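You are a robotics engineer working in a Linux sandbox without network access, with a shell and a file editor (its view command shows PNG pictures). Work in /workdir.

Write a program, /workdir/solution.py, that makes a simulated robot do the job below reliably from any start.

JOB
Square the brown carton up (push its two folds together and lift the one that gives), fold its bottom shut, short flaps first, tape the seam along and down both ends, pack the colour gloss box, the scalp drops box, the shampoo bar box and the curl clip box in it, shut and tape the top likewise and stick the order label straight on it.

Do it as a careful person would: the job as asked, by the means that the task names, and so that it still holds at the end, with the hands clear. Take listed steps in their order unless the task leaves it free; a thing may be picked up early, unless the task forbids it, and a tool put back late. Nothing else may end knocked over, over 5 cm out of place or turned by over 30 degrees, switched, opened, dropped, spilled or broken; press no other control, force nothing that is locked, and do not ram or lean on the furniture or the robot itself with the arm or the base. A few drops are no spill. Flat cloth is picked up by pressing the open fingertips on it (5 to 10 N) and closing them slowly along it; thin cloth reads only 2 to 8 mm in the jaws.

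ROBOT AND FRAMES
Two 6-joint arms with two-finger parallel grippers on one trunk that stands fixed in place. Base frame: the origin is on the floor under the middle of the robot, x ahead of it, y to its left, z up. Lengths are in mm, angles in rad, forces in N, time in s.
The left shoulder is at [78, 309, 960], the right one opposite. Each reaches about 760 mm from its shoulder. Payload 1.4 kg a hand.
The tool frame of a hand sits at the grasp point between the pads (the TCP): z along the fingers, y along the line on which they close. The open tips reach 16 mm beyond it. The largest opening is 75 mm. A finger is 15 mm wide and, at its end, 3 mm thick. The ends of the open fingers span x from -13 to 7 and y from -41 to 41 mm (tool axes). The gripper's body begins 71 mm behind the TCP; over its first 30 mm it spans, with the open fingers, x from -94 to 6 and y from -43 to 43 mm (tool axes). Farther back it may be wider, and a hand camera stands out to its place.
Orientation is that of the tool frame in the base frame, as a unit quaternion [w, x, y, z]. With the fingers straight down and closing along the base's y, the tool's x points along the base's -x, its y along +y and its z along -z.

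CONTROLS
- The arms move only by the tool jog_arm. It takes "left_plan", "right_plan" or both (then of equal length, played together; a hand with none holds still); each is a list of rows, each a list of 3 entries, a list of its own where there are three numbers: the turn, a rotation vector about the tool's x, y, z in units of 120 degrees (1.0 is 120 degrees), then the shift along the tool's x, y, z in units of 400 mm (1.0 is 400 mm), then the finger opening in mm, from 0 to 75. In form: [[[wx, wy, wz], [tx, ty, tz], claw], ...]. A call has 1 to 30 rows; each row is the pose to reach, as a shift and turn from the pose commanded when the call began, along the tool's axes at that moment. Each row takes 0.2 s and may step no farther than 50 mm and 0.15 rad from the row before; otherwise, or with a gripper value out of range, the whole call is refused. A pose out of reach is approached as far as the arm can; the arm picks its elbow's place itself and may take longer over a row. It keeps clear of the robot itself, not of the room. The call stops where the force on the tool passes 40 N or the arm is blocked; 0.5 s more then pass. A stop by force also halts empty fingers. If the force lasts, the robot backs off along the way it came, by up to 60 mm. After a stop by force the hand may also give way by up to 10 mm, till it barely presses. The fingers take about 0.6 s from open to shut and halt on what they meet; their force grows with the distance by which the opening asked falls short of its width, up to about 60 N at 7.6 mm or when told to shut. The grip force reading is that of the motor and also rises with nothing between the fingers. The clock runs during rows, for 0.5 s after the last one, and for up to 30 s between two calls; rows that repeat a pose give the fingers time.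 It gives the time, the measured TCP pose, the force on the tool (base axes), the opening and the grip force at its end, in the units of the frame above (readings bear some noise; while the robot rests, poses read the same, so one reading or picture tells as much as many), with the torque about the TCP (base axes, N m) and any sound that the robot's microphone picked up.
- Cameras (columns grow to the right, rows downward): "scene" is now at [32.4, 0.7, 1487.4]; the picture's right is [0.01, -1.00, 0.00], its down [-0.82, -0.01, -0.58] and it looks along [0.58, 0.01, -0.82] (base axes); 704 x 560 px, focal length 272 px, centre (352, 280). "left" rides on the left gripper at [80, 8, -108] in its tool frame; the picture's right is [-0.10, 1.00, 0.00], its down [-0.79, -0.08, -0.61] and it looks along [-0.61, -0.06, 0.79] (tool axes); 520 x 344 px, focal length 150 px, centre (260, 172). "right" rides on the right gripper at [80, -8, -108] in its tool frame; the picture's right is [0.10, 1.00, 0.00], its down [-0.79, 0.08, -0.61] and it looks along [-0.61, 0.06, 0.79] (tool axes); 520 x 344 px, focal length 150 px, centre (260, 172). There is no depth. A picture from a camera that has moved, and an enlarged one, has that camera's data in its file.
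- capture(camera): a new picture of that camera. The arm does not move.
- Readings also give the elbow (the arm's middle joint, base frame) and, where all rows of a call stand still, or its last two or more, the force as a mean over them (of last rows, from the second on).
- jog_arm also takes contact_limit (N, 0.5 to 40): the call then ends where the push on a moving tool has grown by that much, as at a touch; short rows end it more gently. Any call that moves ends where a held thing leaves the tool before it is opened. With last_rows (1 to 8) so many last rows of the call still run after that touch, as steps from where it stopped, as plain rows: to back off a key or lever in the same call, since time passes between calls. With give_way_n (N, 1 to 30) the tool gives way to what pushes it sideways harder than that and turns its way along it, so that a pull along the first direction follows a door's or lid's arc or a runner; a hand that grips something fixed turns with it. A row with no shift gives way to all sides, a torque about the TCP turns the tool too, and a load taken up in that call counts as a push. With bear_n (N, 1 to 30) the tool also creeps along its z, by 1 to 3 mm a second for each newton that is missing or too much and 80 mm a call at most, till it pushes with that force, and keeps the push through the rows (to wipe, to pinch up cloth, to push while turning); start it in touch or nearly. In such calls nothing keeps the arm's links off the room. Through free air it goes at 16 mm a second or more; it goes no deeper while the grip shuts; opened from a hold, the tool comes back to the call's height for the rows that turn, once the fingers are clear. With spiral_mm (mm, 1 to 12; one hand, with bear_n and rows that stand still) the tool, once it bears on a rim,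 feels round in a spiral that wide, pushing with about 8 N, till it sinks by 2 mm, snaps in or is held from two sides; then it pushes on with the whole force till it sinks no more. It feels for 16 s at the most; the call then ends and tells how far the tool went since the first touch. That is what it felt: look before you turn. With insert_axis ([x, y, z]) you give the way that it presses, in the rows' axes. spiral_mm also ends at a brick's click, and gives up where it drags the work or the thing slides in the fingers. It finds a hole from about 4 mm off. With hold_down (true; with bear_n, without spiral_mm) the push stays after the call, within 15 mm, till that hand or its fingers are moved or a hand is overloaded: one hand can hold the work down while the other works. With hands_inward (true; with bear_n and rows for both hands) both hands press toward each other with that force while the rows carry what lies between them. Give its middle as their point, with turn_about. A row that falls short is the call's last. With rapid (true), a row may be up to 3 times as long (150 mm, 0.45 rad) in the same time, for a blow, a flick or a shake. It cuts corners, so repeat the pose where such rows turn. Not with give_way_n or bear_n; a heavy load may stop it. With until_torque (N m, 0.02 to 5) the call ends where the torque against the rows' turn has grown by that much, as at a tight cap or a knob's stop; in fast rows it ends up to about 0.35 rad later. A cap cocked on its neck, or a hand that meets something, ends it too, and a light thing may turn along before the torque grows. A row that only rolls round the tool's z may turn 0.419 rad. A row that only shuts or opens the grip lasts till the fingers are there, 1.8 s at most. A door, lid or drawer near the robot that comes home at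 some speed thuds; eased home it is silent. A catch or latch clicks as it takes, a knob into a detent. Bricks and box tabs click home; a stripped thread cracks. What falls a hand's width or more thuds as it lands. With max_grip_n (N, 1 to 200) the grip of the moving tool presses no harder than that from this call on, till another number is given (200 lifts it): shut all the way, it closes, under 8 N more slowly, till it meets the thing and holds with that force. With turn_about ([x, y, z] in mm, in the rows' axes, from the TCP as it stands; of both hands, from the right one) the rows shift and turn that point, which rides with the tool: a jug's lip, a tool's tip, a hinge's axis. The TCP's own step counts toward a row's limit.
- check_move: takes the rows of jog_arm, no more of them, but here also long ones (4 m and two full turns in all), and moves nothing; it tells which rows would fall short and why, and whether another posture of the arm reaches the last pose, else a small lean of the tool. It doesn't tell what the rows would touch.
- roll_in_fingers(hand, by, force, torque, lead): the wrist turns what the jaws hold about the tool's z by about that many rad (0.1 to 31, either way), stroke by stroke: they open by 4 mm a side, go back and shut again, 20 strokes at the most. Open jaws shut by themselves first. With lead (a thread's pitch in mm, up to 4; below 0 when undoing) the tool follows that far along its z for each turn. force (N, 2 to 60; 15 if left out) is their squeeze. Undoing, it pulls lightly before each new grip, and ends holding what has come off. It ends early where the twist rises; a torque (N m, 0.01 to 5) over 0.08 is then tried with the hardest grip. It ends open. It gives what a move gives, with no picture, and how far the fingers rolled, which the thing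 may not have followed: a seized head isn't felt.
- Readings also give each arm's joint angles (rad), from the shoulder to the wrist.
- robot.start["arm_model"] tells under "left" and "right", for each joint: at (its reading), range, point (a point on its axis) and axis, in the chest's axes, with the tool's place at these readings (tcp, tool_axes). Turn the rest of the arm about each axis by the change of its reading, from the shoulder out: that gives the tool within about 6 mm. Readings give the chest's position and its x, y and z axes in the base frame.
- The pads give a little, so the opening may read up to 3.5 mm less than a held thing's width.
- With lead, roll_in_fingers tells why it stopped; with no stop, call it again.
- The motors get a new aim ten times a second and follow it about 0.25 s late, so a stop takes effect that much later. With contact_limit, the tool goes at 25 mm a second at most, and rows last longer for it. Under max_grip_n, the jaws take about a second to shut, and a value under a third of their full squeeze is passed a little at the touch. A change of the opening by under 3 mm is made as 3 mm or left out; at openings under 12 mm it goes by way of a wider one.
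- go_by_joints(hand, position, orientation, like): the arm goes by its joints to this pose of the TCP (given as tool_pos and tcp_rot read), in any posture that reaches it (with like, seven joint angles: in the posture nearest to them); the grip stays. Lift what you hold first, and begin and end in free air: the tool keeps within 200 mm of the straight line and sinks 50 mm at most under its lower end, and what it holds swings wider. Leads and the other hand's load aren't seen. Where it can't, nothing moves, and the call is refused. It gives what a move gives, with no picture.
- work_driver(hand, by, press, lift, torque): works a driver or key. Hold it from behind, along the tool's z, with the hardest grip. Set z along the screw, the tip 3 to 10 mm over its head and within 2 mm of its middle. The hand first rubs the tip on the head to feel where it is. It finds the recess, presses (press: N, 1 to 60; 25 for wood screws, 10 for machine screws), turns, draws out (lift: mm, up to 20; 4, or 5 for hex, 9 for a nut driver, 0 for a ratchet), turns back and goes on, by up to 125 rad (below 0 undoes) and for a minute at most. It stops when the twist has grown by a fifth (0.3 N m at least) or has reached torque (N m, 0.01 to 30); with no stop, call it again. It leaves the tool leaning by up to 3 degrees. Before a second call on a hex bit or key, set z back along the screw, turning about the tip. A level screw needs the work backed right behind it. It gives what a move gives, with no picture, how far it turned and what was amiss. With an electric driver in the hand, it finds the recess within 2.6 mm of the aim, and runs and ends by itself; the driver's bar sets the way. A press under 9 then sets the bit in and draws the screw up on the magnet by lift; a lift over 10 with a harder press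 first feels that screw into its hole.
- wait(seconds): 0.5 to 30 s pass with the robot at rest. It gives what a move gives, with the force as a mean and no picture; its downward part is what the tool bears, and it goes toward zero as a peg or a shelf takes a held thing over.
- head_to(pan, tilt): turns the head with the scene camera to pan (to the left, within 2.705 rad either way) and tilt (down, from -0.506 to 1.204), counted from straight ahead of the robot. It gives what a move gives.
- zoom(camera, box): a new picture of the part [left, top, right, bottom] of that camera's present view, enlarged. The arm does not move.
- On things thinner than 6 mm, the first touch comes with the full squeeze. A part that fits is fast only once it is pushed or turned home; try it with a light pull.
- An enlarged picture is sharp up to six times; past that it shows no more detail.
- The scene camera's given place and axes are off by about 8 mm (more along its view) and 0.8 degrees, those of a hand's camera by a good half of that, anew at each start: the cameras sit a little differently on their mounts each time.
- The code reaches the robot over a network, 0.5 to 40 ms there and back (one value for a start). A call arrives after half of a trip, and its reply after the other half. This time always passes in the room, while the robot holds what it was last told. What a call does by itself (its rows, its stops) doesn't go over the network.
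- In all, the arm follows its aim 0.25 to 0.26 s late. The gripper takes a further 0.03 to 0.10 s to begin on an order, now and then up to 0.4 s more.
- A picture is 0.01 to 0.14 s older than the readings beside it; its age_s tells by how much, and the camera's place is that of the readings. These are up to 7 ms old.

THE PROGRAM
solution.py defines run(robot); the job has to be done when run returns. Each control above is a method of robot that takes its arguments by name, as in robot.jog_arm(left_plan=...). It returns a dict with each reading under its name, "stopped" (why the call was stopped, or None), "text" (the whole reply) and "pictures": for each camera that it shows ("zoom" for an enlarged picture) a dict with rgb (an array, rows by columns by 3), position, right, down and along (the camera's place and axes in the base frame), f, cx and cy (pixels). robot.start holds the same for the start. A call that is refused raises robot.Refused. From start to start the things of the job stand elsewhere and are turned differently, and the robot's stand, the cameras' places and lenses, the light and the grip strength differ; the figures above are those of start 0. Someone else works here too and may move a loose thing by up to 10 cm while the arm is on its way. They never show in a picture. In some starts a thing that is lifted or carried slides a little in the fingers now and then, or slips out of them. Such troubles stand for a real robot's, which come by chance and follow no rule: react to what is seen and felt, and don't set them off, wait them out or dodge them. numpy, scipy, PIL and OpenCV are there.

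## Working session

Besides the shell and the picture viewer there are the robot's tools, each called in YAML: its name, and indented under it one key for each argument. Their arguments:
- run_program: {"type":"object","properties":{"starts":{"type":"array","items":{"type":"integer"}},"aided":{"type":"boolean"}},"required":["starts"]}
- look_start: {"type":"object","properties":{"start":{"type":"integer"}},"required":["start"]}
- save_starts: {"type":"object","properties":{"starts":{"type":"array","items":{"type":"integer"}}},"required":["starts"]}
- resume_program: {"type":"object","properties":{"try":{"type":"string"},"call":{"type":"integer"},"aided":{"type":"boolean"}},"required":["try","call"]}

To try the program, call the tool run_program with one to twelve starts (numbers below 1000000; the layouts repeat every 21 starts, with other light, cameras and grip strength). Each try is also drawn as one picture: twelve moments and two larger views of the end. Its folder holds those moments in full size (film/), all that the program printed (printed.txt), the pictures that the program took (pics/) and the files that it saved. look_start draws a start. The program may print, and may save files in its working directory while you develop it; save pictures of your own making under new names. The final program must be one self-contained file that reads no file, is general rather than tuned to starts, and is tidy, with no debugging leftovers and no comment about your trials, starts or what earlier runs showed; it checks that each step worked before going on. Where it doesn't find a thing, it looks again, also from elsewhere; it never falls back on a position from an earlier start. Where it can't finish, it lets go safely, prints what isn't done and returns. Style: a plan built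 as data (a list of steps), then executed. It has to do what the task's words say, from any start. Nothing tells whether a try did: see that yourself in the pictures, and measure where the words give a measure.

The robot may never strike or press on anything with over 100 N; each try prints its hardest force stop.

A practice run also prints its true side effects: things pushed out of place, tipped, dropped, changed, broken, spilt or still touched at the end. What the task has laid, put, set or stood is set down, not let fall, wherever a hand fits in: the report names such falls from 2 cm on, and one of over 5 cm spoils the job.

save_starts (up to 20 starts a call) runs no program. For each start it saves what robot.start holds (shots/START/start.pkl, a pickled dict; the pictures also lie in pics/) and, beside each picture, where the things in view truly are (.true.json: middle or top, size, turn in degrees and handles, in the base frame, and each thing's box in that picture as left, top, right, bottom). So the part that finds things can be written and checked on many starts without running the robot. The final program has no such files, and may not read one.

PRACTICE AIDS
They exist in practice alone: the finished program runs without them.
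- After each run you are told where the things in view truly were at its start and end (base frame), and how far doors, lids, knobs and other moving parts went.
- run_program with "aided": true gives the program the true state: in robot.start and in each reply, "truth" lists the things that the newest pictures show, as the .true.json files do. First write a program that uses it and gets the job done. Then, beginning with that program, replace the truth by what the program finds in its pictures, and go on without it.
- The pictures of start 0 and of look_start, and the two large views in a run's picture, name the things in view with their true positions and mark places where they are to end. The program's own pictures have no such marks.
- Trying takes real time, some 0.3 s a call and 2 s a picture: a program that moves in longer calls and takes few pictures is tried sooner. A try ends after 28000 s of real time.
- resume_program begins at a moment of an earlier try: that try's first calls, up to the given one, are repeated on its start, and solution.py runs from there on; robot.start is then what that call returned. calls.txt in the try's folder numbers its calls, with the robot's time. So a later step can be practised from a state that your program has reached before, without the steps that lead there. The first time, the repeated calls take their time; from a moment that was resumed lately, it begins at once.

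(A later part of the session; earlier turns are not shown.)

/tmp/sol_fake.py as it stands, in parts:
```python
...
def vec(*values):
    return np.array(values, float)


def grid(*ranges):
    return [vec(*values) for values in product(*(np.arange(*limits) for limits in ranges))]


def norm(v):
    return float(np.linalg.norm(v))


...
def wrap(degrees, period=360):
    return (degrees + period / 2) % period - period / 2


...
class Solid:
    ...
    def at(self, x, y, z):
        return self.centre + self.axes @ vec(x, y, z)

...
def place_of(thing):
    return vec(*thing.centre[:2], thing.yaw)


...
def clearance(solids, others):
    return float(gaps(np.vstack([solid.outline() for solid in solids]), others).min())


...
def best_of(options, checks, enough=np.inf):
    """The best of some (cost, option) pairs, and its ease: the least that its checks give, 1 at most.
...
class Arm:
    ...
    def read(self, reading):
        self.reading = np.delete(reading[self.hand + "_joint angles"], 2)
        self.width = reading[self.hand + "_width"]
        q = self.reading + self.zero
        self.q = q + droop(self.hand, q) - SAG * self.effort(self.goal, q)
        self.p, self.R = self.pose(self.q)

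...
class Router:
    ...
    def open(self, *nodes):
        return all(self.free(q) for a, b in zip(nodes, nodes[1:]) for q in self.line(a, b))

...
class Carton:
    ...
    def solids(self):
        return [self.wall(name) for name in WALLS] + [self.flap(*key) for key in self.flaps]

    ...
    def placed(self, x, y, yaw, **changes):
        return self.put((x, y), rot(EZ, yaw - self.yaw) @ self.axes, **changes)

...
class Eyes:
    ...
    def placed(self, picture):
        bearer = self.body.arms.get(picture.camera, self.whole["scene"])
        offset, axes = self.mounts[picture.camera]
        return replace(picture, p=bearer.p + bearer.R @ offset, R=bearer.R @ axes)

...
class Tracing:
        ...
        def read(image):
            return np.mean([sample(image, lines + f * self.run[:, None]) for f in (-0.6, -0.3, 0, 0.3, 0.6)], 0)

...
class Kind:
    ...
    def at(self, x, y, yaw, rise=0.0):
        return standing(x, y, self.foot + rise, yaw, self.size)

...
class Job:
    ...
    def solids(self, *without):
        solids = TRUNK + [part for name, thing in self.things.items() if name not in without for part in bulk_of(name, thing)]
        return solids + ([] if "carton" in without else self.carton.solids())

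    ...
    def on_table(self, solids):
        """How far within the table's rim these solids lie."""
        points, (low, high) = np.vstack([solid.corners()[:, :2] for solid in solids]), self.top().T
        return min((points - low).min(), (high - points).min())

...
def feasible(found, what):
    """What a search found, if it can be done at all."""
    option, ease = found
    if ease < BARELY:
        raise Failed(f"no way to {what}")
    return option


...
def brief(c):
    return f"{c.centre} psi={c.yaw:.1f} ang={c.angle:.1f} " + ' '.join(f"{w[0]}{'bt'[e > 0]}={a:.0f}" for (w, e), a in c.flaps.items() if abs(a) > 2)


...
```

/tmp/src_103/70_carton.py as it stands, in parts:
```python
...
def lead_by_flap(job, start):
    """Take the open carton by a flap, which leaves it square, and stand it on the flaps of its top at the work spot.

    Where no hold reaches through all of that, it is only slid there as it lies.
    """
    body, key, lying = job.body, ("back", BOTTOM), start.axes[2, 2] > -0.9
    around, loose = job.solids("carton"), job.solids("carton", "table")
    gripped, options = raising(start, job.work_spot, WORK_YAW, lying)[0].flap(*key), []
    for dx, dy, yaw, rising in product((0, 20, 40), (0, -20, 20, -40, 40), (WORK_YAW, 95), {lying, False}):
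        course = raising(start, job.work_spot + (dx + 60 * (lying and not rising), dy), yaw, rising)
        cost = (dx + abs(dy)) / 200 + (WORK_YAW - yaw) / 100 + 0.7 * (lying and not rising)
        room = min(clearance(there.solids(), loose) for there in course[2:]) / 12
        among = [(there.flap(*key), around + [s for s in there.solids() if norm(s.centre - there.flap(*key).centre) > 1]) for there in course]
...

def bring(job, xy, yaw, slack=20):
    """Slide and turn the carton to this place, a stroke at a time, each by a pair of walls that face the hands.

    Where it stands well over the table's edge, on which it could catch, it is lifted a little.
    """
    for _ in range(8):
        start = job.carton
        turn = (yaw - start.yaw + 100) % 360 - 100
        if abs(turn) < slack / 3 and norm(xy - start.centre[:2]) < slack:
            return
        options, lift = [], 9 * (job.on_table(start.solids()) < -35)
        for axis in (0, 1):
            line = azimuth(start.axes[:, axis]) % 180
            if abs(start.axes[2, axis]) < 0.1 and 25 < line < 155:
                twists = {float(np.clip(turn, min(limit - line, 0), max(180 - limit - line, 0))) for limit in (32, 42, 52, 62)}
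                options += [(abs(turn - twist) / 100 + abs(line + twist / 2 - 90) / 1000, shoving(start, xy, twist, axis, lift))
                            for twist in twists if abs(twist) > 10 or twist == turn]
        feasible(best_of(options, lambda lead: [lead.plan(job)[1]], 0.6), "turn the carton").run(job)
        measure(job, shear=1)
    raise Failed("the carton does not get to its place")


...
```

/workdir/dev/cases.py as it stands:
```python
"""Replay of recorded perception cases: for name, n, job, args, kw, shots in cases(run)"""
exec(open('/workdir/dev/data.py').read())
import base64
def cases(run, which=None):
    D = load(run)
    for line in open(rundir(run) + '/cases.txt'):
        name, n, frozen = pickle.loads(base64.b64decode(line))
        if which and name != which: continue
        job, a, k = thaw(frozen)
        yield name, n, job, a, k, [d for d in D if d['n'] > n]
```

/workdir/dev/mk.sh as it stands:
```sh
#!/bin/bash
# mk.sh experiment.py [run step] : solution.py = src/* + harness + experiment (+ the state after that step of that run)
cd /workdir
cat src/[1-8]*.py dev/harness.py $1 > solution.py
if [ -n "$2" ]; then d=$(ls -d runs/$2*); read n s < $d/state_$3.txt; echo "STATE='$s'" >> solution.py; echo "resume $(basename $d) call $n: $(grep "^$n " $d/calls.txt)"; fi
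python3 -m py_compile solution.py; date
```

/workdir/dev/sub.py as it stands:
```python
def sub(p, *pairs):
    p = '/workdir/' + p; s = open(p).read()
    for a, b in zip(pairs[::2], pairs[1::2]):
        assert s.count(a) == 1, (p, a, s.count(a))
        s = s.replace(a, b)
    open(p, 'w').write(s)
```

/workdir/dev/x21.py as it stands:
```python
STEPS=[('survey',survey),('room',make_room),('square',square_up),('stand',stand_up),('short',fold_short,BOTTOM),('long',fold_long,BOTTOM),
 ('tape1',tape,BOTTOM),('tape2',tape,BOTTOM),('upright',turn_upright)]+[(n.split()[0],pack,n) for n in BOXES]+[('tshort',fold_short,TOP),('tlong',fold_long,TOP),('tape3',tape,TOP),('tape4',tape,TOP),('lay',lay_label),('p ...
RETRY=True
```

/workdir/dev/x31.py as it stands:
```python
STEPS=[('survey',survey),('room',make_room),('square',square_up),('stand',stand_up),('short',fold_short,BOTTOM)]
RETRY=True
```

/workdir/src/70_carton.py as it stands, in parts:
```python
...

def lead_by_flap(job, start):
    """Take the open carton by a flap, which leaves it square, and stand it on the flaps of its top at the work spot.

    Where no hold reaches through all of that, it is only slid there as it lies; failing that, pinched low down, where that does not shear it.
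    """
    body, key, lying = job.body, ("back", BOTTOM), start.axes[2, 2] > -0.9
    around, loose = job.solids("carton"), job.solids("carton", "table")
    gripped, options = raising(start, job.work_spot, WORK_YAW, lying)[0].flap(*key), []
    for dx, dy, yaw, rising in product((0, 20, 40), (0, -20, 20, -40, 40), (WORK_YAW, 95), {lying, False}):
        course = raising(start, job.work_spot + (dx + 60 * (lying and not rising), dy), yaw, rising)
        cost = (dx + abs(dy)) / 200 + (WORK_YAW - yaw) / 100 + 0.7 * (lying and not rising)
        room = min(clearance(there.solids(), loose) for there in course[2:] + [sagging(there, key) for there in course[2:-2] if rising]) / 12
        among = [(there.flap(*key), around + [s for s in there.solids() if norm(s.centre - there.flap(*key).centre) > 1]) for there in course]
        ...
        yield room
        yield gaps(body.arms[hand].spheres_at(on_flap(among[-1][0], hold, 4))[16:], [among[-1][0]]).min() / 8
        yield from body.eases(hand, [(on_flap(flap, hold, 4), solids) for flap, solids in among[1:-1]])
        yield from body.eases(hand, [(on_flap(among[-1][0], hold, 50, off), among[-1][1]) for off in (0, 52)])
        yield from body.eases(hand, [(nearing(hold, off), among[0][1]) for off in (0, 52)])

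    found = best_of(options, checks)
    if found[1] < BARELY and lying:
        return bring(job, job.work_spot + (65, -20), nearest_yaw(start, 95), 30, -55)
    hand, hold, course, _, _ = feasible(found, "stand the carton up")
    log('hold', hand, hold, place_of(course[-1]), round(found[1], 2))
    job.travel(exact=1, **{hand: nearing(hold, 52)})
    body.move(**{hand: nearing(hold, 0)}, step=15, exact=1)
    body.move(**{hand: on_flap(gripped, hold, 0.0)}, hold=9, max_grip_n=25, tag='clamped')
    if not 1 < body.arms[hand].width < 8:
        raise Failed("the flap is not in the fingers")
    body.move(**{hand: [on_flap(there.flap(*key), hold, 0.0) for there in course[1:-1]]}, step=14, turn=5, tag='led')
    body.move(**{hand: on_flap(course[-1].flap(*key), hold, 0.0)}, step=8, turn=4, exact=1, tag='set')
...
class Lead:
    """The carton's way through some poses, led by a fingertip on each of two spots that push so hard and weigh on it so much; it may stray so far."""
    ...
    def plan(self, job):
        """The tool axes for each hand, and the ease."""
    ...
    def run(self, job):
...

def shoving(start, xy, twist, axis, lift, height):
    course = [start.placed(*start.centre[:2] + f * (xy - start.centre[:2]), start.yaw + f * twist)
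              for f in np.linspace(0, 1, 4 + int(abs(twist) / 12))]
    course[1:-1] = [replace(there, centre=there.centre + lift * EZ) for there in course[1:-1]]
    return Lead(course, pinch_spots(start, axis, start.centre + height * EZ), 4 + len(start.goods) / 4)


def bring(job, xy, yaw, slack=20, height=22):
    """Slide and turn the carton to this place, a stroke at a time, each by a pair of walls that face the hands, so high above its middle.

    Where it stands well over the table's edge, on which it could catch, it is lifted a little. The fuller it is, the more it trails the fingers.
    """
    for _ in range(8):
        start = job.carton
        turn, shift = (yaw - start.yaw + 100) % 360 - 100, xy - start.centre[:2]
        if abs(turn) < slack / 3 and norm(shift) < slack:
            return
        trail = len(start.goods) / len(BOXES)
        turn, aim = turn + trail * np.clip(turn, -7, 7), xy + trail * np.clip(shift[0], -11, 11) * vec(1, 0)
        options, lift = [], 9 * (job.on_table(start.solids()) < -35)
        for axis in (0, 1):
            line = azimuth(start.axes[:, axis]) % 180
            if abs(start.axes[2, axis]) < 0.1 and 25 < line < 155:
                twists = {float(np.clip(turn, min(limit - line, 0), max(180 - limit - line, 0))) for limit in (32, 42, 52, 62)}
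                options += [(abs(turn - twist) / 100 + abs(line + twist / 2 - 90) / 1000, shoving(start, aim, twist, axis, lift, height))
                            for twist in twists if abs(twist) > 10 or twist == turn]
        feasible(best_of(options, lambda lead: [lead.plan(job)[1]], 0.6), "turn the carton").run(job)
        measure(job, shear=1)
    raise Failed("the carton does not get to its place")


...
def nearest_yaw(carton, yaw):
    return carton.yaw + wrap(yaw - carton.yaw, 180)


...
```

resume_program:
  try: "103_start74"
  call: 285
  aided: true

```text
start 74: the program ran to its end; ended at 649 s after 40 calls; force stops 1, the hardest at 42 N; side effects: none; picture: runs/105_start74/film.png
truly, at the start (base frame, mm): colour gloss box middle [488.0, 174.0, 758.0], turned -136.0 degrees; brown carton inside top [398.0, -195.0, 818.0], turned -90.0 degrees; scalp drops box middle [355.0, 45.0, 758.0], turned -90.0 degrees; shampoo bar box middle [340.0, -27.0, 755.0], turned -90.0 degrees; curl clip box middle [450.0, -51.0, 752.0], turned 83.0 degrees; order label middle [590.0, 30.0, 815.0], turned -90.0 degrees; brown carton back bottom flap middle [354.0, -345.0, 751.0], turned to 0.0 degrees (shut 90.0, open 0.0); brown carton front bottom flap middle [354.0, -195.0, 742.0], turned to 0.0 degrees (shut 90.0, open 0.0); brown carton back wall middle [440.0, -345.0, 751.0], turned to 178.0 degrees (shut 90.0, open 0.0); brown carton left bottom flap middle [358.0, -160.0, 748.0], turned to 0.0 degrees (shut 90.0, open 0.0); brown carton left wall middle [440.0, -160.0, 748.0], turned to 2.0 degrees (shut 90.0, open 0.0); brown carton back top flap middle [526.0, -345.0, 751.0], turned to 0.0 degrees (shut 90.0, open 0.0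); brown carton front top flap middle [526.0, -195.0, 742.0], turned to 0.0 degrees (shut 90.0, open 0.0); brown carton left top flap middle [522.0, -160.0, 748.0], turned to 0.0 degrees (shut 90.0, open 0.0); label feeder middle [616.0, 30.0, 777.0], turned -90.0 degrees; red tape gun middle [464.0, -586.0, 769.0], turned 10.0 degrees
truly, at the end (base frame, mm): brown carton middle [384.0, -74.0, 742.0], turned -68.0 degrees; colour gloss box middle [488.0, 176.0, 758.0], turned -135.0 degrees; brown carton inside top [345.0, -89.0, 818.0], turned -68.0 degrees; scalp drops box middle [348.0, 169.0, 758.0], turned -115.0 degrees; shampoo bar box middle [462.0, 284.0, 755.0], turned -93.0 degrees; curl clip box middle [326.0, 103.0, 752.0], turned -127.0 degrees; order label middle [590.0, 30.0, 815.0], turned -90.0 degrees; red tape gun middle [464.0, -586.0, 769.0], turned 10.0 degrees; brown carton right bottom flap middle [351.0, -213.0, 818.0], turned to 0.2 degrees (shut 90.0, open 0.0)
truly, parts that move: brown carton back bottom flap turns from 90 (shut) to 0 (open) degrees: 0 at the start, -9.2 to 0 on the way, -1.6 at the end; brown carton front bottom flap turns from 90 (shut) to 0 (open) degrees: 0 at the start, 0 to 0.6 on the way, -0 at the end; brown carton back wall turns from 90 (shut) to 0 (open) degrees: 178 at the start, 45 to 178 on the way, 91.9 at the end; brown carton left bottom flap turns from 90 (shut) to 0 (open) degrees: 0 at the start, -0.2 to 0.4 on the way, 0.4 at the end; brown carton left wall turns from 90 (shut) to 0 (open) degrees: 2 at the start, 2 to 135 on the way, 88.1 at the end; brown carton back top flap turns from 90 (shut) to 0 (open) degrees: 0 at the start, -2.3 to 1.1 on the way, 1.1 at the end; brown carton front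 top flap turns from 90 (shut) to 0 (open) degrees: 0 at the start, 0 to 2.3 on the way, 1.3 at the end; brown carton left top flap turns from 90 (shut) to 0 (open) degrees: 0 at the start, -1.1 to 0 on the way, -1.1 at the end
stand: no way to turn the carton
stand: no way to turn the carton
stand: no way to turn the carton
stand: no way to turn the carton
failed in stand
```

```bash
cd /workdir; cut -c1-220 runs/105_start74/out.txt | head -24; cat /tmp/dry105.txt
```

```text
cwd /workdir/runs/105_start74 ['arm_model', 'chest axes', 'chest position', 'head pan, tilt', 'left_elbow', 'left_force', 'left_grasp_force', 'left_joint angles', 'left_tcp_rot', 'left_tool_pos', 'left_torque', 'left_wid
  seen #286 [378.4 -79.  818.3] psi=111.1 ang=85.8  s=[0.5, 0.5, 0.4, 0.42, 0.5, 0.49] moved=[-0.8  1.6] -0.1
  TRUE  #286 [384.  -79.1 818.5] psi=112.4 ang=85.8  up=[-1.6 -0.1] n=3
MISHAP stand no way to turn the carton # 286
  seen #296 [378.4 -79.  818.3] psi=111.1 ang=85.8  s=[0.51, 0.51, 0.27, 0.42, 0.52, 0.49] moved=[0. 0.] 0.0
  TRUE  #296 [384.  -79.1 818.5] psi=112.4 ang=85.8  up=[-1.6 -0.1] n=3
MISHAP stand no way to turn the carton # 296
  seen #306 [378.3 -79.  818.3] psi=111.2 ang=85.6  s=[0.51, 0.51, 0.42, 0.43, 0.52, 0.5] moved=[-0.2  0.1] 0.0
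  TRUE  #306 [384.  -79.2 818.4] psi=112.4 ang=85.6  up=[-1.6 -0.1] n=3
MISHAP stand no way to turn the carton # 306
  seen #316 [378.3 -79.  818.3] psi=111.2 ang=85.6  s=[0.51, 0.5, 0.42, 0.43, 0.43, 0.5] moved=[0. 0.] 0.0
  TRUE  #316 [384.  -79.2 818.4] psi=112.4 ang=85.6  up=[-1.6 -0.1] n=3
MISHAP stand no way to turn the carton # 316
0 9 carries 0 warn == gunback done #848 t=1710.9 cpu=0.3
1 8 carries 1 warn == gunback done #824 t=1679.9 cpu=0.3
3 8 carries 1 warn == gunback done #799 t=1620.6 cpu=0.3
2 8 carries 4 warn == gunback done #810 t=1664.5 cpu=0.3
4 8 carries 3 warn == gunback done #830 t=1696.9 cpu=0.3
5 10 carries 1 warn == gunback done #845 t=1706.4 cpu=0.3
6 9 carries 1 warn == gunback done #827 t=1670.6 cpu=0.3
7 8 carries 2 warn == gunback done #809 t=1639.2 cpu=0.3
8 8 carries 0 warn == gunback done #830 t=1696.5 cpu=0.4
9 10 carries 2 warn == gunback done #844 t=1691.7 cpu=0.3
10 9 carries 5 warn == gunback done #853 t=1729.4 cpu=0.3
11 9 carries 2 warn == gunback done #861 t=1751.0 cpu=0.3
12 7 carries 5 warn == gunback done #799 t=1625.4 cpu=0.3
13 9 carries 2 warn == gunback done #847 t=1726.2 cpu=0.3
15 9 carries 2 warn == gunback done #927 t=1673.4 cpu=0.3
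14 8 carries 1 warn == gunback done #907 t=1649.8 cpu=0.3
16 9 carries 1 warn == gunback done #931 t=1690.6 cpu=0.3
17 8 carries 2 warn == gunback done #916 t=1669.1 cpu=0.3
```

```bash
cd /workdir; cat > /tmp/s74.py <<'E'
exec(open('/workdir/dev/cases.py').read())
import time
name,n,job,a,k,shots=list(cases('103_start74','measure'))[-1]
start=job.carton; print(brief(start), job.work_spot, {k:place_of(t).round() for k,t in job.things.items()})
import builtins
g=globals()
def log(*a): print(*a)
for h in (-55,-40,-20):
  for xy,tw in (((482,-170),-16),((450,-170),-16),((430,-200),-16),((400,-180),-16)):
    lead=shoving(start,vec(*xy),tw,0,0,h)
    room = min(clearance(there.solids(), job.solids("carton", "table")) for there in lead.course[1:])
    print(h,xy,round(room),round(lead.plan(job)[1],2))
E
OMP_NUM_THREADS=1 python3 /tmp/s74.py 2>&1 | tail -30 | cut -c1-400
```

```text
[378.3 -79.1 818.3] psi=111.1 ang=85.8  [ 416.7 -150. ] {'table': array([ 582., -274.,   -0.]), 'leaflet': array([ 759., -292.,   -0.]), 'order label': array([579.,  28.,  -1.]), 'tape gun': array([ 452., -585.,    9.]), 'colour gloss box': array([480., 172.,  43.]), 'label feeder': array([605.,  28.,  -1.]), 'shampoo bar box': array([455., 282., -93.]), 'scalp drops box': array([ 397.,  145., -11
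-55 (482, -170) -11 -1.12
-55 (450, -170) 7 0.68
-55 (430, -200) 25 0.58
-55 (400, -180) 30 1.0
-40 (482, -170) -11 -1.12
-40 (450, -170) 7 0.68
-40 (430, -200) 25 1.0
-40 (400, -180) 30 1.0
-20 (482, -170) -11 -1.12
-20 (450, -170) 7 0.68
-20 (430, -200) 25 1.0
-20 (400, -180) 30 1.0
```

```bash
cd /workdir; python3 - <<'E'
exec(open('/workdir/dev/sub.py').read())
sub('src/70_carton.py', '''    Where no hold reaches through all of that, it is only slid there as it lies; failing that, pinched low down, where that does not shear it.
    """''', '''    Where no hold reaches through all of that, it is only slid there as it lies.
    """''',
'''        return bring(job, job.work_spot + (65, -20), nearest_yaw(start, 95), 30, -55)
''', '''        return slide_out(job, start)
''',
'''def lead_by_flap(job, start):''', '''def slide_out(job, start):
    """Pinch the lying tube low down, where that does not shear it, and slide it to a free place where its flap can be got at."""
    places = [(norm(shift) / 200, start.placed(*job.work_spot + (60, 0) + shift, nearest_yaw(start, 95))) for shift in grid((-20, 21, 20), (-80, 1, 20))]
    there = feasible(best_of(places, lambda there: [clearance(there.solids(), job.solids("carton", "table")) / 20]), "stand the carton up")
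    bring(job, there.centre[:2], there.yaw, 24, -55)


def lead_by_flap(job, start):''')
E
dev/mk.sh dev/x31.py 103_start74 near
```

```text
resume 103_start74 call 285: 285 562.0 s go_by_joints
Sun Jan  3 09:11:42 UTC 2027
```

resume_program:
  try: "103_start74"
  call: 285
  aided: true

```text
start 74: the program ran to its end; ended at 650 s after 40 calls; force stops 0; side effects: none; picture: runs/106_start74/film.png
truly, at the start (base frame, mm): colour gloss box middle [488.0, 174.0, 758.0], turned -136.0 degrees; brown carton inside top [398.0, -195.0, 818.0], turned -90.0 degrees; scalp drops box middle [355.0, 45.0, 758.0], turned -90.0 degrees; shampoo bar box middle [340.0, -27.0, 755.0], turned -90.0 degrees; curl clip box middle [450.0, -51.0, 752.0], turned 83.0 degrees; order label middle [590.0, 30.0, 815.0], turned -90.0 degrees; brown carton back bottom flap middle [354.0, -345.0, 751.0], turned to 0.0 degrees (shut 90.0, open 0.0); brown carton front bottom flap middle [354.0, -195.0, 742.0], turned to 0.0 degrees (shut 90.0, open 0.0); brown carton back wall middle [440.0, -345.0, 751.0], turned to 178.0 degrees (shut 90.0, open 0.0); brown carton left bottom flap middle [358.0, -160.0, 748.0], turned to 0.0 degrees (shut 90.0, open 0.0); brown carton left wall middle [440.0, -160.0, 748.0], turned to 2.0 degrees (shut 90.0, open 0.0); brown carton back top flap middle [526.0, -345.0, 751.0], turned to 0.0 degrees (shut 90.0, open 0.0); brown carton front top flap middle [526.0, -195.0, 742.0], turned to 0.0 degrees (shut 90.0, open 0.0); brown carton left top flap middle [522.0, -160.0, 748.0], turned to 0.0 degrees (shut 90.0, open 0.0); label feeder middle [616.0, 30.0, 777.0], turned -90.0 degrees; red tape gun middle [464.0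, -586.0, 769.0], turned 10.0 degrees
truly, at the end (base frame, mm): brown carton middle [384.0, -74.0, 742.0], turned -68.0 degrees; colour gloss box middle [488.0, 176.0, 758.0], turned -135.0 degrees; scalp drops box middle [348.0, 169.0, 758.0], turned -115.0 degrees; shampoo bar box middle [462.0, 284.0, 755.0], turned -93.0 degrees; curl clip box middle [326.0, 103.0, 752.0], turned -127.0 degrees; order label middle [590.0, 30.0, 815.0], turned -90.0 degrees; red tape gun middle [464.0, -586.0, 769.0], turned 10.0 degrees; brown carton right bottom flap middle [351.0, -213.0, 818.0], turned to 0.2 degrees (shut 90.0, open 0.0)
truly, parts that move: brown carton back bottom flap turns from 90 (shut) to 0 (open) degrees: 0 at the start, 0 to 0 on the way, 0 at the end; brown carton front bottom flap turns from 90 (shut) to 0 (open) degrees: 0 at the start, 0 to 0 on the way, 0 at the end; brown carton back wall turns from 90 (shut) to 0 (open) degrees: 178 at the start, 178 to 178 on the way, 178 at the end; brown carton left bottom flap turns from 90 (shut) to 0 (open) degrees: 0 at the start, 0 to 0 on the way, 0 at the end; brown carton left wall turns from 90 (shut) to 0 (open) degrees: 2 at the start, 2 to 2 on the way, 2 at the end; brown carton back top flap turns from 90 (shut) to 0 (open) degrees: 0 at the start, 0 to 0 on the way, 0 at the end; brown carton front top flap turns from 90 (shut) to 0 (open) degrees: 0 at the start, 0 to 0 on the way, 0 at the end; brown carton left top flap turns from 90 (shut) to 0 (open) degrees: 0 at the start, 0 to 0 on the way, 0 at the end
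stand: no way to turn the carton
stand: no way to turn the carton
stand: no way to turn the carton
stand: no way to turn the carton
failed in stand
```

```bash
cd /workdir; cat > /tmp/s74.py <<'E'
exec(open('/workdir/dev/cases.py').read())
import time
name,n,job,a,k,shots=list(cases('103_start74','measure'))[-1]
start=job.carton; print(brief(start), job.work_spot)
def log(*a): print(*a)
places = [(norm(shift) / 200, start.placed(*job.work_spot + (60, 0) + shift, nearest_yaw(start, 95))) for shift in grid((-20, 21, 20), (-80, 1, 20))]
for c,t in places: print(place_of(t).round(), round(clearance(t.solids(), job.solids("carton", "table"))), round(shoving(start,t.centre[:2],t.yaw-start.yaw,0,0,-55).plan(job)[1],2))
print(job.on_table(start.solids()))
E
OMP_NUM_THREADS=1 python3 /tmp/s74.py 2>&1 | tail -40 | cut -c1-200; cat /tmp/dry105.txt | tail -3
```

```text
[378.3 -79.1 818.3] psi=111.1 ang=85.8  [ 416.7 -150. ]
[ 457. -230.   95.] 69 0.57
[ 457. -210.   95.] 49 0.62
[ 457. -190.   95.] 29 0.4
[ 457. -170.   95.] 9 0.34
[ 457. -150.   95.] -10 -0.96
[ 477. -230.   95.] 50 0.72
[ 477. -210.   95.] 49 0.38
[ 477. -190.   95.] 29 -0.58
[ 477. -170.   95.] 9 -0.73
[ 477. -150.   95.] -10 -0.98
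[ 497. -230.   95.] 30 0.57
[ 497. -210.   95.] 30 0.3
[ 497. -190.   95.] 29 -0.58
[ 497. -170.   95.] 9 -1.97
[ 497. -150.   95.] -10 -2.19
-14.834497031560488
18 8 carries 1 warn == gunback done #909 t=1648.2 cpu=0.3
19 9 carries 2 warn == gunback done #964 t=1772.1 cpu=0.3
20 8 carries 1 warn == gunback done #828 t=1677.3 cpu=0.3
```

```bash
cd /workdir; python3 - <<'E'
exec(open('/workdir/dev/sub.py').read())
sub('src/70_carton.py', '''    places = [(norm(shift) / 200, start.placed(*job.work_spot + (60, 0) + shift, nearest_yaw(start, 95))) for shift in grid((-20, 21, 20), (-80, 1, 20))]
    there = feasible(best_of(places, lambda there: [clearance(there.solids(), job.solids("carton", "table")) / 20]), "stand the carton up")
    bring(job, there.centre[:2], there.yaw, 24, -55)
''', '''    twist = np.clip(wrap(95 - start.yaw, 180), -30, 30)
    leads = [(norm(shift) / 400, shoving(start, job.work_spot + (60, 0) + shift, twist, 0, 0, -55)) for shift in grid((-20, 21, 20), (-80, 1, 20))]
    feasible(best_of(leads, lambda lead: [lead.plan(job)[1]], 0.6), "stand the carton up").run(job)
''',
'''def bring(job, xy, yaw, slack=20, height=22):
    """Slide and turn the carton to this place, a stroke at a time, each by a pair of walls that face the hands, so high above its middle.
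''', '''def bring(job, xy, yaw, slack=20):
    """Slide and turn the carton to this place, a stroke at a time, each by a pair of walls that face the hands.
''',
'''shoving(start, aim, twist, axis, lift, height))''', '''shoving(start, aim, twist, axis, lift))''',
'''def shoving(start, xy, twist, axis, lift, height):''', '''def shoving(start, xy, twist, axis, lift, height=22):''')
E
dev/mk.sh dev/x31.py 103_start74 near; cat > /tmp/s74.py <<'E'
exec(open('/workdir/dev/cases.py').read())
name,n,job,a,k,shots=list(cases('103_start74','measure'))[-1]
start=job.carton
def log(*a): pass
Lead.run=lambda self,job: print('run',place_of(self.course[-1]))
slide_out(job,start)
E
OMP_NUM_THREADS=1 python3 /tmp/s74.py 2>&1 | tail -4 | cut -c1-200
```

```text
resume 103_start74 call 285: 285 562.0 s go_by_joints
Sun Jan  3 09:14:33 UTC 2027
run [ 456.7 -210.    95. ]
```

resume_program:
  try: "103_start74"
  call: 285
  aided: true

```text
start 74: the program ran to its end; ended at 764 s after 92 calls; force stops 0; side effects: none; picture: runs/107_start74/film.png
truly, at the start (base frame, mm): colour gloss box middle [488.0, 174.0, 758.0], turned -136.0 degrees; brown carton inside top [398.0, -195.0, 818.0], turned -90.0 degrees; scalp drops box middle [355.0, 45.0, 758.0], turned -90.0 degrees; shampoo bar box middle [340.0, -27.0, 755.0], turned -90.0 degrees; curl clip box middle [450.0, -51.0, 752.0], turned 83.0 degrees; order label middle [590.0, 30.0, 815.0], turned -90.0 degrees; brown carton back bottom flap middle [354.0, -345.0, 751.0], turned to 0.0 degrees (shut 90.0, open 0.0); brown carton front bottom flap middle [354.0, -195.0, 742.0], turned to 0.0 degrees (shut 90.0, open 0.0); brown carton back wall middle [440.0, -345.0, 751.0], turned to 178.0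 degrees (shut 90.0, open 0.0); brown carton left bottom flap middle [358.0, -160.0, 748.0], turned to 0.0 degrees (shut 90.0, open 0.0); brown carton left wall middle [440.0, -160.0, 748.0], turned to 2.0 degrees (shut 90.0, open 0.0); brown carton back top flap middle [526.0, -345.0, 751.0], turned to 0.0 degrees (shut 90.0, open 0.0); brown carton front top flap middle [526.0, -195.0, 742.0], turned to 0.0 degrees (shut 90.0, open 0.0); brown carton left top flap middle [522.0, -160.0, 748.0], turned to 0.0 degrees (shut 90.0, open 0.0); label feeder middle [616.0, 30.0, 777.0], turned -90.0 degrees; red tape gun middle [464.0, -586.0, 769.0], turned 10.0 degrees
truly, at the end (base frame, mm): brown carton middle [357.0, -158.0, 864.0], turned -87.0 degrees; colour gloss box middle [488.0, 176.0, 758.0], turned -135.0 degrees; brown carton inside top [434.0, -154.0, 906.0], turned -87.0 degrees; scalp drops box middle [348.0, 169.0, 758.0], turned -115.0 degrees; shampoo bar box middle [462.0, 284.0, 755.0], turned -93.0 degrees; curl clip box middle [326.0, 103.0, 752.0], turned -127.0 degrees; order label middle [590.0, 30.0, 815.0], turned -90.0 degrees; red tape gun middle [464.0, -586.0, 769.0], turned 10.0 degrees; brown carton right wall middle [440.0, -269.0, 864.0], turned to 87.4 degrees (shut 90.0, open 0.0); brown carton right bottom flap middle [439.0, -231.0, 903.0], turned to 98.1 degrees (shut 90.0, open 0.0); brown carton front bottom flap middle [356.0, -158.0, 950.0], turned to -1.5 degrees (shut 90.0, open 0.0); brown carton right top flap middle [440.0, -269.0, 782.0], turned to -0.0 degrees (shut 90.0, open 0.0)
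truly, parts that move: brown carton back bottom flap turns from 90 (shut) to 0 (open) degrees: 0 at the start, -10.7 to 1.3 on the way, -1.5 at the end; brown carton front bottom flap turns from 90 (shut) to 0 (open) degrees: 0 at the start, -2.2 to 1.2 on the way, -1.5 at the end; brown carton back wall turns from 90 (shut) to 0 (open) degrees: 178 at the start, 92.6 to 178 on the way, 92.6 at the end; brown carton left bottom flap turns from 90 (shut) to 0 (open) degrees: 0 at the start, -1.3 to 155.7 on the way, 97.6 at the end; brown carton left wall turns from 90 (shut) to 0 (open) degrees: 2 at the start, 2 to 87.4 on the way, 87.4 at the end; brown carton back top flap turns from 90 (shut) to 0 (open) degrees: 0 at the start, 0 to 0.6 on the way, 0.5 at the end; brown carton front top flap turns from 90 (shut) to 0 (open) degrees: 0 at the start, 0 to 0 on the way, 0 at the end; brown carton left top flap turns from 90 (shut) to 0 (open) degrees: 0 at the start, 0 to 0.7 on the way, 0.6 at the end
```

```bash
cd /workdir; cut -c1-200 runs/107_start74/out.txt | grep -v trace | head -20; cat /tmp/dry105.txt | wc -l; rm -rf /tmp/src_108; cp -r src /tmp/src_108; python3 dev/clean.py /tmp/clean.py; dev/mk.sh dev/x21.py; df -h /workdir | tail -1
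```

```text
cwd /workdir/runs/107_start74 ['arm_model', 'chest axes', 'chest position', 'head pan, tilt', 'left_elbow', 'left_force', 'left_grasp_force', 'left_joint angles', 'left_tcp_rot', 'left_tool_pos', 'lef
  seen #286 [378.4 -79.1 818.3] psi=111.1 ang=85.8  s=[0.5, 0.5, 0.4, 0.42, 0.5, 0.49] moved=[-0.8  1.6] -0.1
  TRUE  #286 [384.  -79.1 818.5] psi=112.4 ang=85.8  up=[-1.6 -0.1] n=2
aim 0.74 [('l', np.float64(0.74), [0.37, -0.64, -0.67], [-0.87, -0.5, -0.0]), ('r', 1.0, [0.13, 0.73, -0.67], [-0.99, 0.06, -0.13])]
aim 0.74 [('l', np.float64(0.74), [0.37, -0.64, -0.67], [-0.87, -0.5, -0.0]), ('r', np.float64(0.97), [0.13, 0.73, -0.67], [-0.99, 0.06, -0.13])]
aim 0.73 [('l', np.float64(0.73), [0.39, -0.44, -0.81], [-0.84, -0.53, -0.12]), ('r', 1.0, [0.13, 0.73, -0.67], [-0.99, 0.06, -0.13])]
aim 0.61 [('l', np.float64(0.73), [0.39, -0.44, -0.81], [-0.84, -0.53, -0.12]), ('r', np.float64(0.61), [0.13, 0.73, -0.67], [-0.99, 0.06, -0.13])]
aim 0.61 [('l', np.float64(0.73), [0.39, -0.44, -0.81], [-0.84, -0.53, -0.12]), ('r', np.float64(0.61), [0.13, 0.73, -0.67], [-0.99, 0.06, -0.13])]
  near #293 t=592.1 l tip=[332.1  41.7 769.2] e=[-3.8  0.8 -1.9] re=[ 0.1  0.5 -0.1] w=0.0
  near #293 t=592.1 r tip=[ 422.6 -188.6  752.2] e=[-1.6  0.8 -0.8] re=[-0.1  0.3  0. ] w=0.0
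  seen #299 [ 454.3 -223.4  812.3] psi=99.2 ang=66.5  s=[0.48, 0.28, 0.23, 0.49, 0.49, 0.49, 0.37] moved=[ -2.3 -13.4] 4.2
  TRUE  #299 [ 463.3 -222.9  812.5] psi=99.8 ang=66.6  up=[0.  0.1] n=9
hold left (-25, 50, 1) [ 416.7 -150.   105. ] 0.09
  clamped #308 t=631.0 l tip=[ 374.2 -254.2  895.2] e=[ 0.4 -0.4  2.6] re=[ 0.1 -0.6  0.1] w=2.8
  led #309 t=636.5 l tip=[ 495.9 -145.4  961.1] e=[ 6.3  2.7 -4.6] re=[ 0.6 -1.1  0.8] w=3.1
  set #311 t=639.2 l tip=[ 493.4 -149.5  952.7] e=[ 4.  -1.   5.8] re=[-0.9 -0.9 -0. ] w=3.1
  ?? set #311 l e=[ 4.  -1.   5.8] p=[ 490.  -137.5  962.8] q=[0.7, 0.85, 0.89, 0.61, 1.12, -0.42] dq=[0.2 0.1 0.4 0.7 0.2 0.1] cmd=[-0.3 -1.7  2.6  1.7  1.1  0.7] apart=364 trunk=122
  !! reach  left 0.03
  seen #314 [ 421.3 -163.7  864. ] psi=104.6 ang=75.7  s=[0.51, 0.51, 0.26, 0.28, 0.51, 0.51, 0.3] moved=[  4.6 -13.7] -0.4
  TRUE  #314 [ 428.  -162.4  864. ] psi=104.7 ang=76.0  up=[-0. -0.] n=11
21
undefined set()
unused {None, '__post_init__', '__init__', '_'}
white {'h'}
edges {'eye'}
2820 lines; longest 166
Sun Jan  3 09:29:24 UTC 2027
/dev/vda        252G  7.7G   74G  10% /
```

run_program:
  starts: [80,81,82,83,85,86,87,88,89,90,91,92]
  aided: false

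```text
start 80: the program ran to its end; ended at 2739 s after 1308 calls; force stops 0; side effects: none; picture: runs/108_start80/film.png
truly, at the start (base frame, mm): brown carton middle [427.0, -69.0, 742.0], turned -91.0 degrees; colour gloss box middle [387.0, 365.0, 758.0], turned -97.0 degrees; brown carton inside top [385.0, -69.0, 818.0], turned -91.0 degrees; scalp drops box middle [458.0, 228.0, 758.0], turned -49.0 degrees; shampoo bar box middle [341.0, 110.0, 755.0], turned -88.0 degrees; curl clip box middle [484.0, 119.0, 752.0], turned -100.0 degrees; order label middle [624.0, 176.0, 815.0], turned -99.0 degrees; brown carton front bottom flap middle [340.0, -68.0, 742.0], turned to 0.0 degrees (shut 90.0, open 0.0); brown carton left bottom flap middle [345.0, -33.0, 748.0], turned to 0.0 degrees (shut 90.0, open 0.0); brown carton left wall middle [427.0, -34.0, 748.0], turned to 2.0 degrees (shut 90.0, open 0.0); brown carton back bottom flap middle [338.0, -218.0, 751.0], turned to 0.0 degrees (shut 90.0, open 0.0); brown carton back wall middle [424.0, -219.0, 751.0], turned to 178.0 degrees (shut 90.0, open 0.0); brown carton left top flap middle [510.0, -36.0, 748.0], turned to 0.0 degrees (shut 90.0, open 0.0); brown carton front top flap middle [513.0, -71.0, 742.0], turned to 0.0 degrees (shut 90.0, open 0.0); brown carton back top flap middle [510.0, -221.0, 751.0], turned to 0.0 degrees (shut 90.0, open 0.0); label feeder middle [649.0, 172.0, 777.0], turned -99.0 degrees
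truly, at the end (base frame, mm): brown carton middle [493.0, -127.0, 790.0], turned -81.0 degrees; colour gloss box middle [382.0, -108.0, 765.0], turned 9.0 degrees; brown carton inside top [417.0, -138.0, 748.0], turned -81.0 degrees; scalp drops box middle [433.0, -92.0, 765.0], turned 7.0 degrees; shampoo bar box middle [375.0, -85.0, 798.0], turned 8.0 degrees; curl clip box middle [437.0, -79.0, 796.0], turned 8.0 degrees; order label middle [380.0, -152.0, 840.0], turned -169.0 degrees; red tape gun middle [447.0, -428.0, 769.0], turned 7.0 degrees; brown carton right wall middle [435.0, -252.0, 790.0], turned to 87.4 degrees (shut 90.0, open 0.0); brown carton right top flap middle [428.0, -215.0, 832.0], turned to 92.6 degrees (shut 90.0, open 0.0); brown carton back top flap middle [380.0, -151.0, 838.0], turned to 90.1 degrees (shut 90.0, open 0.0); brown carton back wall middle [343.0, -157.0, 790.0], turned to 92.6 degrees (shut 90.0, open 0.0); brown carton back bottom flap middle [380.0, -151.0, 742.0], turned to 90.0 degrees (shut 90.0, open 0.0); brown carton front top flap middle [456.0, -132.0, 838.0], turned to 90.1 degrees (shut 90.0, open 0.0); brown carton front bottom flap middle [456.0, -132.0, 742.0], turned to 90.0 degrees (shut 90.0, open 0.0); brown carton left top flap middle [408.0, -69.0, 834.0], turned to 89.8 degrees (shut 90.0, open 0.0)
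truly, parts that move: brown carton front bottom flap turns from 90 (shut) to 0 (open) degrees: 0 at the start, -1.6 to 90.4 on the way, 90 at the end; brown carton left bottom flap turns from 90 (shut) to 0 (open) degrees: 0 at the start, -0.2 to 159.1 on the way, 89.7 at the end; brown carton left wall turns from 90 (shut) to 0 (open) degrees: 2 at the start, 2 to 135 on the way, 87.4 at the end; brown carton back bottom flap turns from 90 (shut) to 0 (open) degrees: 0 at the start, -11.1 to 90.3 on the way, 90 at the end; brown carton back wall turns from 90 (shut) to 0 (open) degrees: 178 at the start, 45 to 178 on the way, 92.6 at the end; brown carton left top flap turns from 90 (shut) to 0 (open) degrees: 0 at the start, 0 to 105.4 on the way, 89.8 at the end; brown carton front top flap turns from 90 (shut) to 0 (open) degrees: 0 at the start, -1.5 to 90.5 on the way, 90.1 at the end; brown carton back top flap turns from 90 (shut) to 0 (open) degrees: 0 at the start, -2.4 to 90.1 on the way, 90.1 at the end

start 81: the program ran to its end; ended at 2689 s after 1336 calls; force stops 2, the hardest at 40 N; side effects: po label is still touched; picture: runs/108_start81/film.png
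truly, at the start (base frame, mm): brown carton middle [459.0, -154.0, 742.0], turned -88.0 degrees; colour gloss box middle [697.0, 190.0, 758.0], turned -93.0 degrees; brown carton inside top [417.0, -155.0, 818.0], turned -88.0 degrees; scalp drops box middle [531.0, 243.0, 758.0], turned -144.0 degrees; shampoo bar box middle [568.0, 28.0, 755.0], turned -152.0 degrees; curl clip box middle [489.0, 149.0, 752.0], turned 90.0 degrees; order label middle [710.0, 61.0, 815.0], turned -98.0 degrees; brown carton left bottom flap middle [375.0, -122.0, 748.0], turned to 0.0 degrees (shut 90.0, open 0.0); brown carton front bottom flap middle [372.0, -157.0, 742.0], turned to 0.0 degrees (shut 90.0, open 0.0); brown carton left wall middle [457.0, -119.0, 748.0], turned to 2.0 degrees (shut 90.0, open 0.0); brown carton back bottom flap middle [379.0, -307.0, 751.0], turned to 0.0 degrees (shut 90.0, open 0.0); brown carton back wall middle [465.0, -303.0, 751.0], turned to 178.0 degrees (shut 90.0, open 0.0); brown carton left top flap middle [540.0, -115.0, 748.0], turned to 0.0 degrees (shut 90.0, open 0.0); brown carton back top flap middle [551.0, -300.0, 751.0], turned to 0.0 degrees (shut 90.0, open 0.0)
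truly, at the end (base frame, mm): brown carton middle [531.0, -119.0, 790.0], turned -81.0 degrees; colour gloss box middle [417.0, -101.0, 765.0], turned 8.0 degrees; brown carton inside top [455.0, -131.0, 748.0], turned -81.0 degrees; scalp drops box middle [471.0, -86.0, 765.0], turned 8.0 degrees; shampoo bar box middle [410.0, -78.0, 798.0], turned 7.0 degrees; curl clip box middle [473.0, -72.0, 796.0], turned -171.0 degrees; order label middle [161.0, 549.0, 938.0], turned -123.0 degrees
truly, parts that move: brown carton left bottom flap turns from 90 (shut) to 0 (open) degrees: 0 at the start, -0.1 to 156.8 on the way, 89.7 at the end; brown carton front bottom flap turns from 90 (shut) to 0 (open) degrees: 0 at the start, -2.2 to 90.4 on the way, 90 at the end; brown carton left wall turns from 90 (shut) to 0 (open) degrees: 2 at the start, 2 to 135 on the way, 87.5 at the end; brown carton back bottom flap turns from 90 (shut) to 0 (open) degrees: 0 at the start, -9.1 to 90.4 on the way, 90 at the end; brown carton back wall turns from 90 (shut) to 0 (open) degrees: 178 at the start, 45 to 178 on the way, 92.5 at the end; brown carton left top flap turns from 90 (shut) to 0 (open) degrees: 0 at the start, -4.9 to 105.4 on the way, 90 at the end; brown carton back top flap turns from 90 (shut) to 0 (open) degrees: 0 at the start, -1.9 to 90.3 on the way, 90.3 at the end; brown carton front top flap turns from 90 (shut) to 0 (open) degrees: 0 at the start, -1.4 to 90.5 on the way, 90.3 at the end
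lay: the label is still on the feeder
lay: the label is still on the feeder
lay: the label is still on the feeder
lay: the label is still on the feeder
failed in lay

start 82: the program ran to its end; ended at 2773 s after 1367 calls; force stops 0; side effects: none; picture: runs/108_start82/film.png
truly, at the start (base frame, mm): colour gloss box middle [444.0, 162.0, 758.0], turned 114.0 degrees; brown carton inside top [406.0, -217.0, 818.0], turned -106.0 degrees; scalp drops box middle [347.0, 36.0, 758.0], turned -90.0 degrees; shampoo bar box middle [356.0, -38.0, 755.0], turned -99.0 degrees; curl clip box middle [504.0, -33.0, 752.0], turned -116.0 degrees; order label middle [614.0, 75.0, 815.0], turned -78.0 degrees; brown carton front bottom flap middle [363.0, -205.0, 742.0], turned to 0.0 degrees (shut 90.0, open 0.0); brown carton back bottom flap middle [323.0, -350.0, 751.0], turned to 0.0 degrees (shut 90.0, open 0.0); brown carton left bottom flap middle [376.0, -172.0, 748.0], turned to 0.0 degrees (shut 90.0, open 0.0); brown carton back wall middle [406.0, -373.0, 751.0], turned to 178.0 degrees (shut 90.0, open 0.0); brown carton left wall middle [456.0, -195.0, 748.0], turned to 2.0 degrees (shut 90.0, open 0.0); brown carton front top flap middle [529.0, -252.0, 742.0], turned to 0.0 degrees (shut 90.0, open 0.0); brown carton left top flap middle [535.0, -217.0, 748.0], turned to 0.0 degrees (shut 90.0, open 0.0); brown carton back top flap middle [489.0, -396.0, 751.0], turned to 0.0 degrees (shut 90.0, open 0.0); label feeder middle [639.0, 81.0, 777.0], turned -78.0 degrees
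truly, at the end (base frame, mm): brown carton middle [473.0, -70.0, 790.0], turned -24.0 degrees; scalp drops box middle [406.0, -97.0, 765.0], turned 65.0 degrees; shampoo bar box middle [369.0, -150.0, 798.0], turned 64.0 degrees; curl clip box middle [400.0, -88.0, 796.0], turned -115.0 degrees; order label middle [463.0, -109.0, 840.0], turned -114.0 degrees; red tape gun middle [503.0, -614.0, 769.0], turned -4.0 degrees; brown carton back wall middle [407.0, -209.0, 790.0], turned to 89.0 degrees (shut 90.0, open 0.0); carton leaflet middle [733.0, -270.0, 873.0], turned -105.0 degrees
truly, parts that move: brown carton front bottom flap turns from 90 (shut) to 0 (open) degrees: 0 at the start, 0 to 90.4 on the way, 90 at the end; brown carton back bottom flap turns from 90 (shut) to 0 (open) degrees: 0 at the start, -7.9 to 90.3 on the way, 90 at the end; brown carton left bottom flap turns from 90 (shut) to 0 (open) degrees: 0 at the start, -0.1 to 153.1 on the way, 89.7 at the end; brown carton back wall turns from 90 (shut) to 0 (open) degrees: 178 at the start, 45 to 178 on the way, 89 at the end; brown carton left wall turns from 90 (shut) to 0 (open) degrees: 2 at the start, 2 to 135 on the way, 91 at the end; brown carton front top flap turns from 90 (shut) to 0 (open) degrees: 0 at the start, -0.2 to 90.4 on the way, 90.2 at the end; brown carton left top flap turns from 90 (shut) to 0 (open) degrees: 0 at the start, 0 to 105.2 on the way, 89.9 at the end; brown carton back top flap turns from 90 (shut) to 0 (open) degrees: 0 at the start, -1.6 to 90.1 on the way, 90 at the end
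curl: the curl clip box is no longer where it was

start 83: the program ran to its end; ended at 2597 s after 1288 calls; force stops 1, the hardest at 40 N; side effects: none; picture: runs/108_start83/film.png
truly, at the start (base frame, mm): colour gloss box middle [607.0, 288.0, 758.0], turned 67.0 degrees; brown carton inside top [449.0, -101.0, 818.0], turned -87.0 degrees; scalp drops box middle [439.0, 116.0, 758.0], turned -58.0 degrees; shampoo bar box middle [409.0, 302.0, 755.0], turned 130.0 degrees; curl clip box middle [590.0, 114.0, 752.0], turned -81.0 degrees; order label middle [700.0, 107.0, 815.0], turned -84.0 degrees; brown carton left bottom flap middle [407.0, -68.0, 748.0], turned to 0.0 degrees (shut 90.0, open 0.0); brown carton front bottom flap middle [405.0, -104.0, 742.0], turned to 0.0 degrees (shut 90.0, open 0.0); brown carton left wall middle [489.0, -64.0, 748.0], turned to 2.0 degrees (shut 90.0, open 0.0); brown carton back bottom flap middle [412.0, -253.0, 751.0], turned to 0.0 degrees (shut 90.0, open 0.0); brown carton back wall middle [498.0, -249.0, 751.0], turned to 178.0 degrees (shut 90.0, open 0.0); brown carton left top flap middle [572.0, -60.0, 748.0], turned to 0.0 degrees (shut 90.0, open 0.0); label feeder middle [726.0, 110.0, 777.0], turned -84.0 degrees; brown carton back top flap middle [585.0, -245.0, 751.0], turned to 0.0 degrees (shut 90.0, open 0.0)
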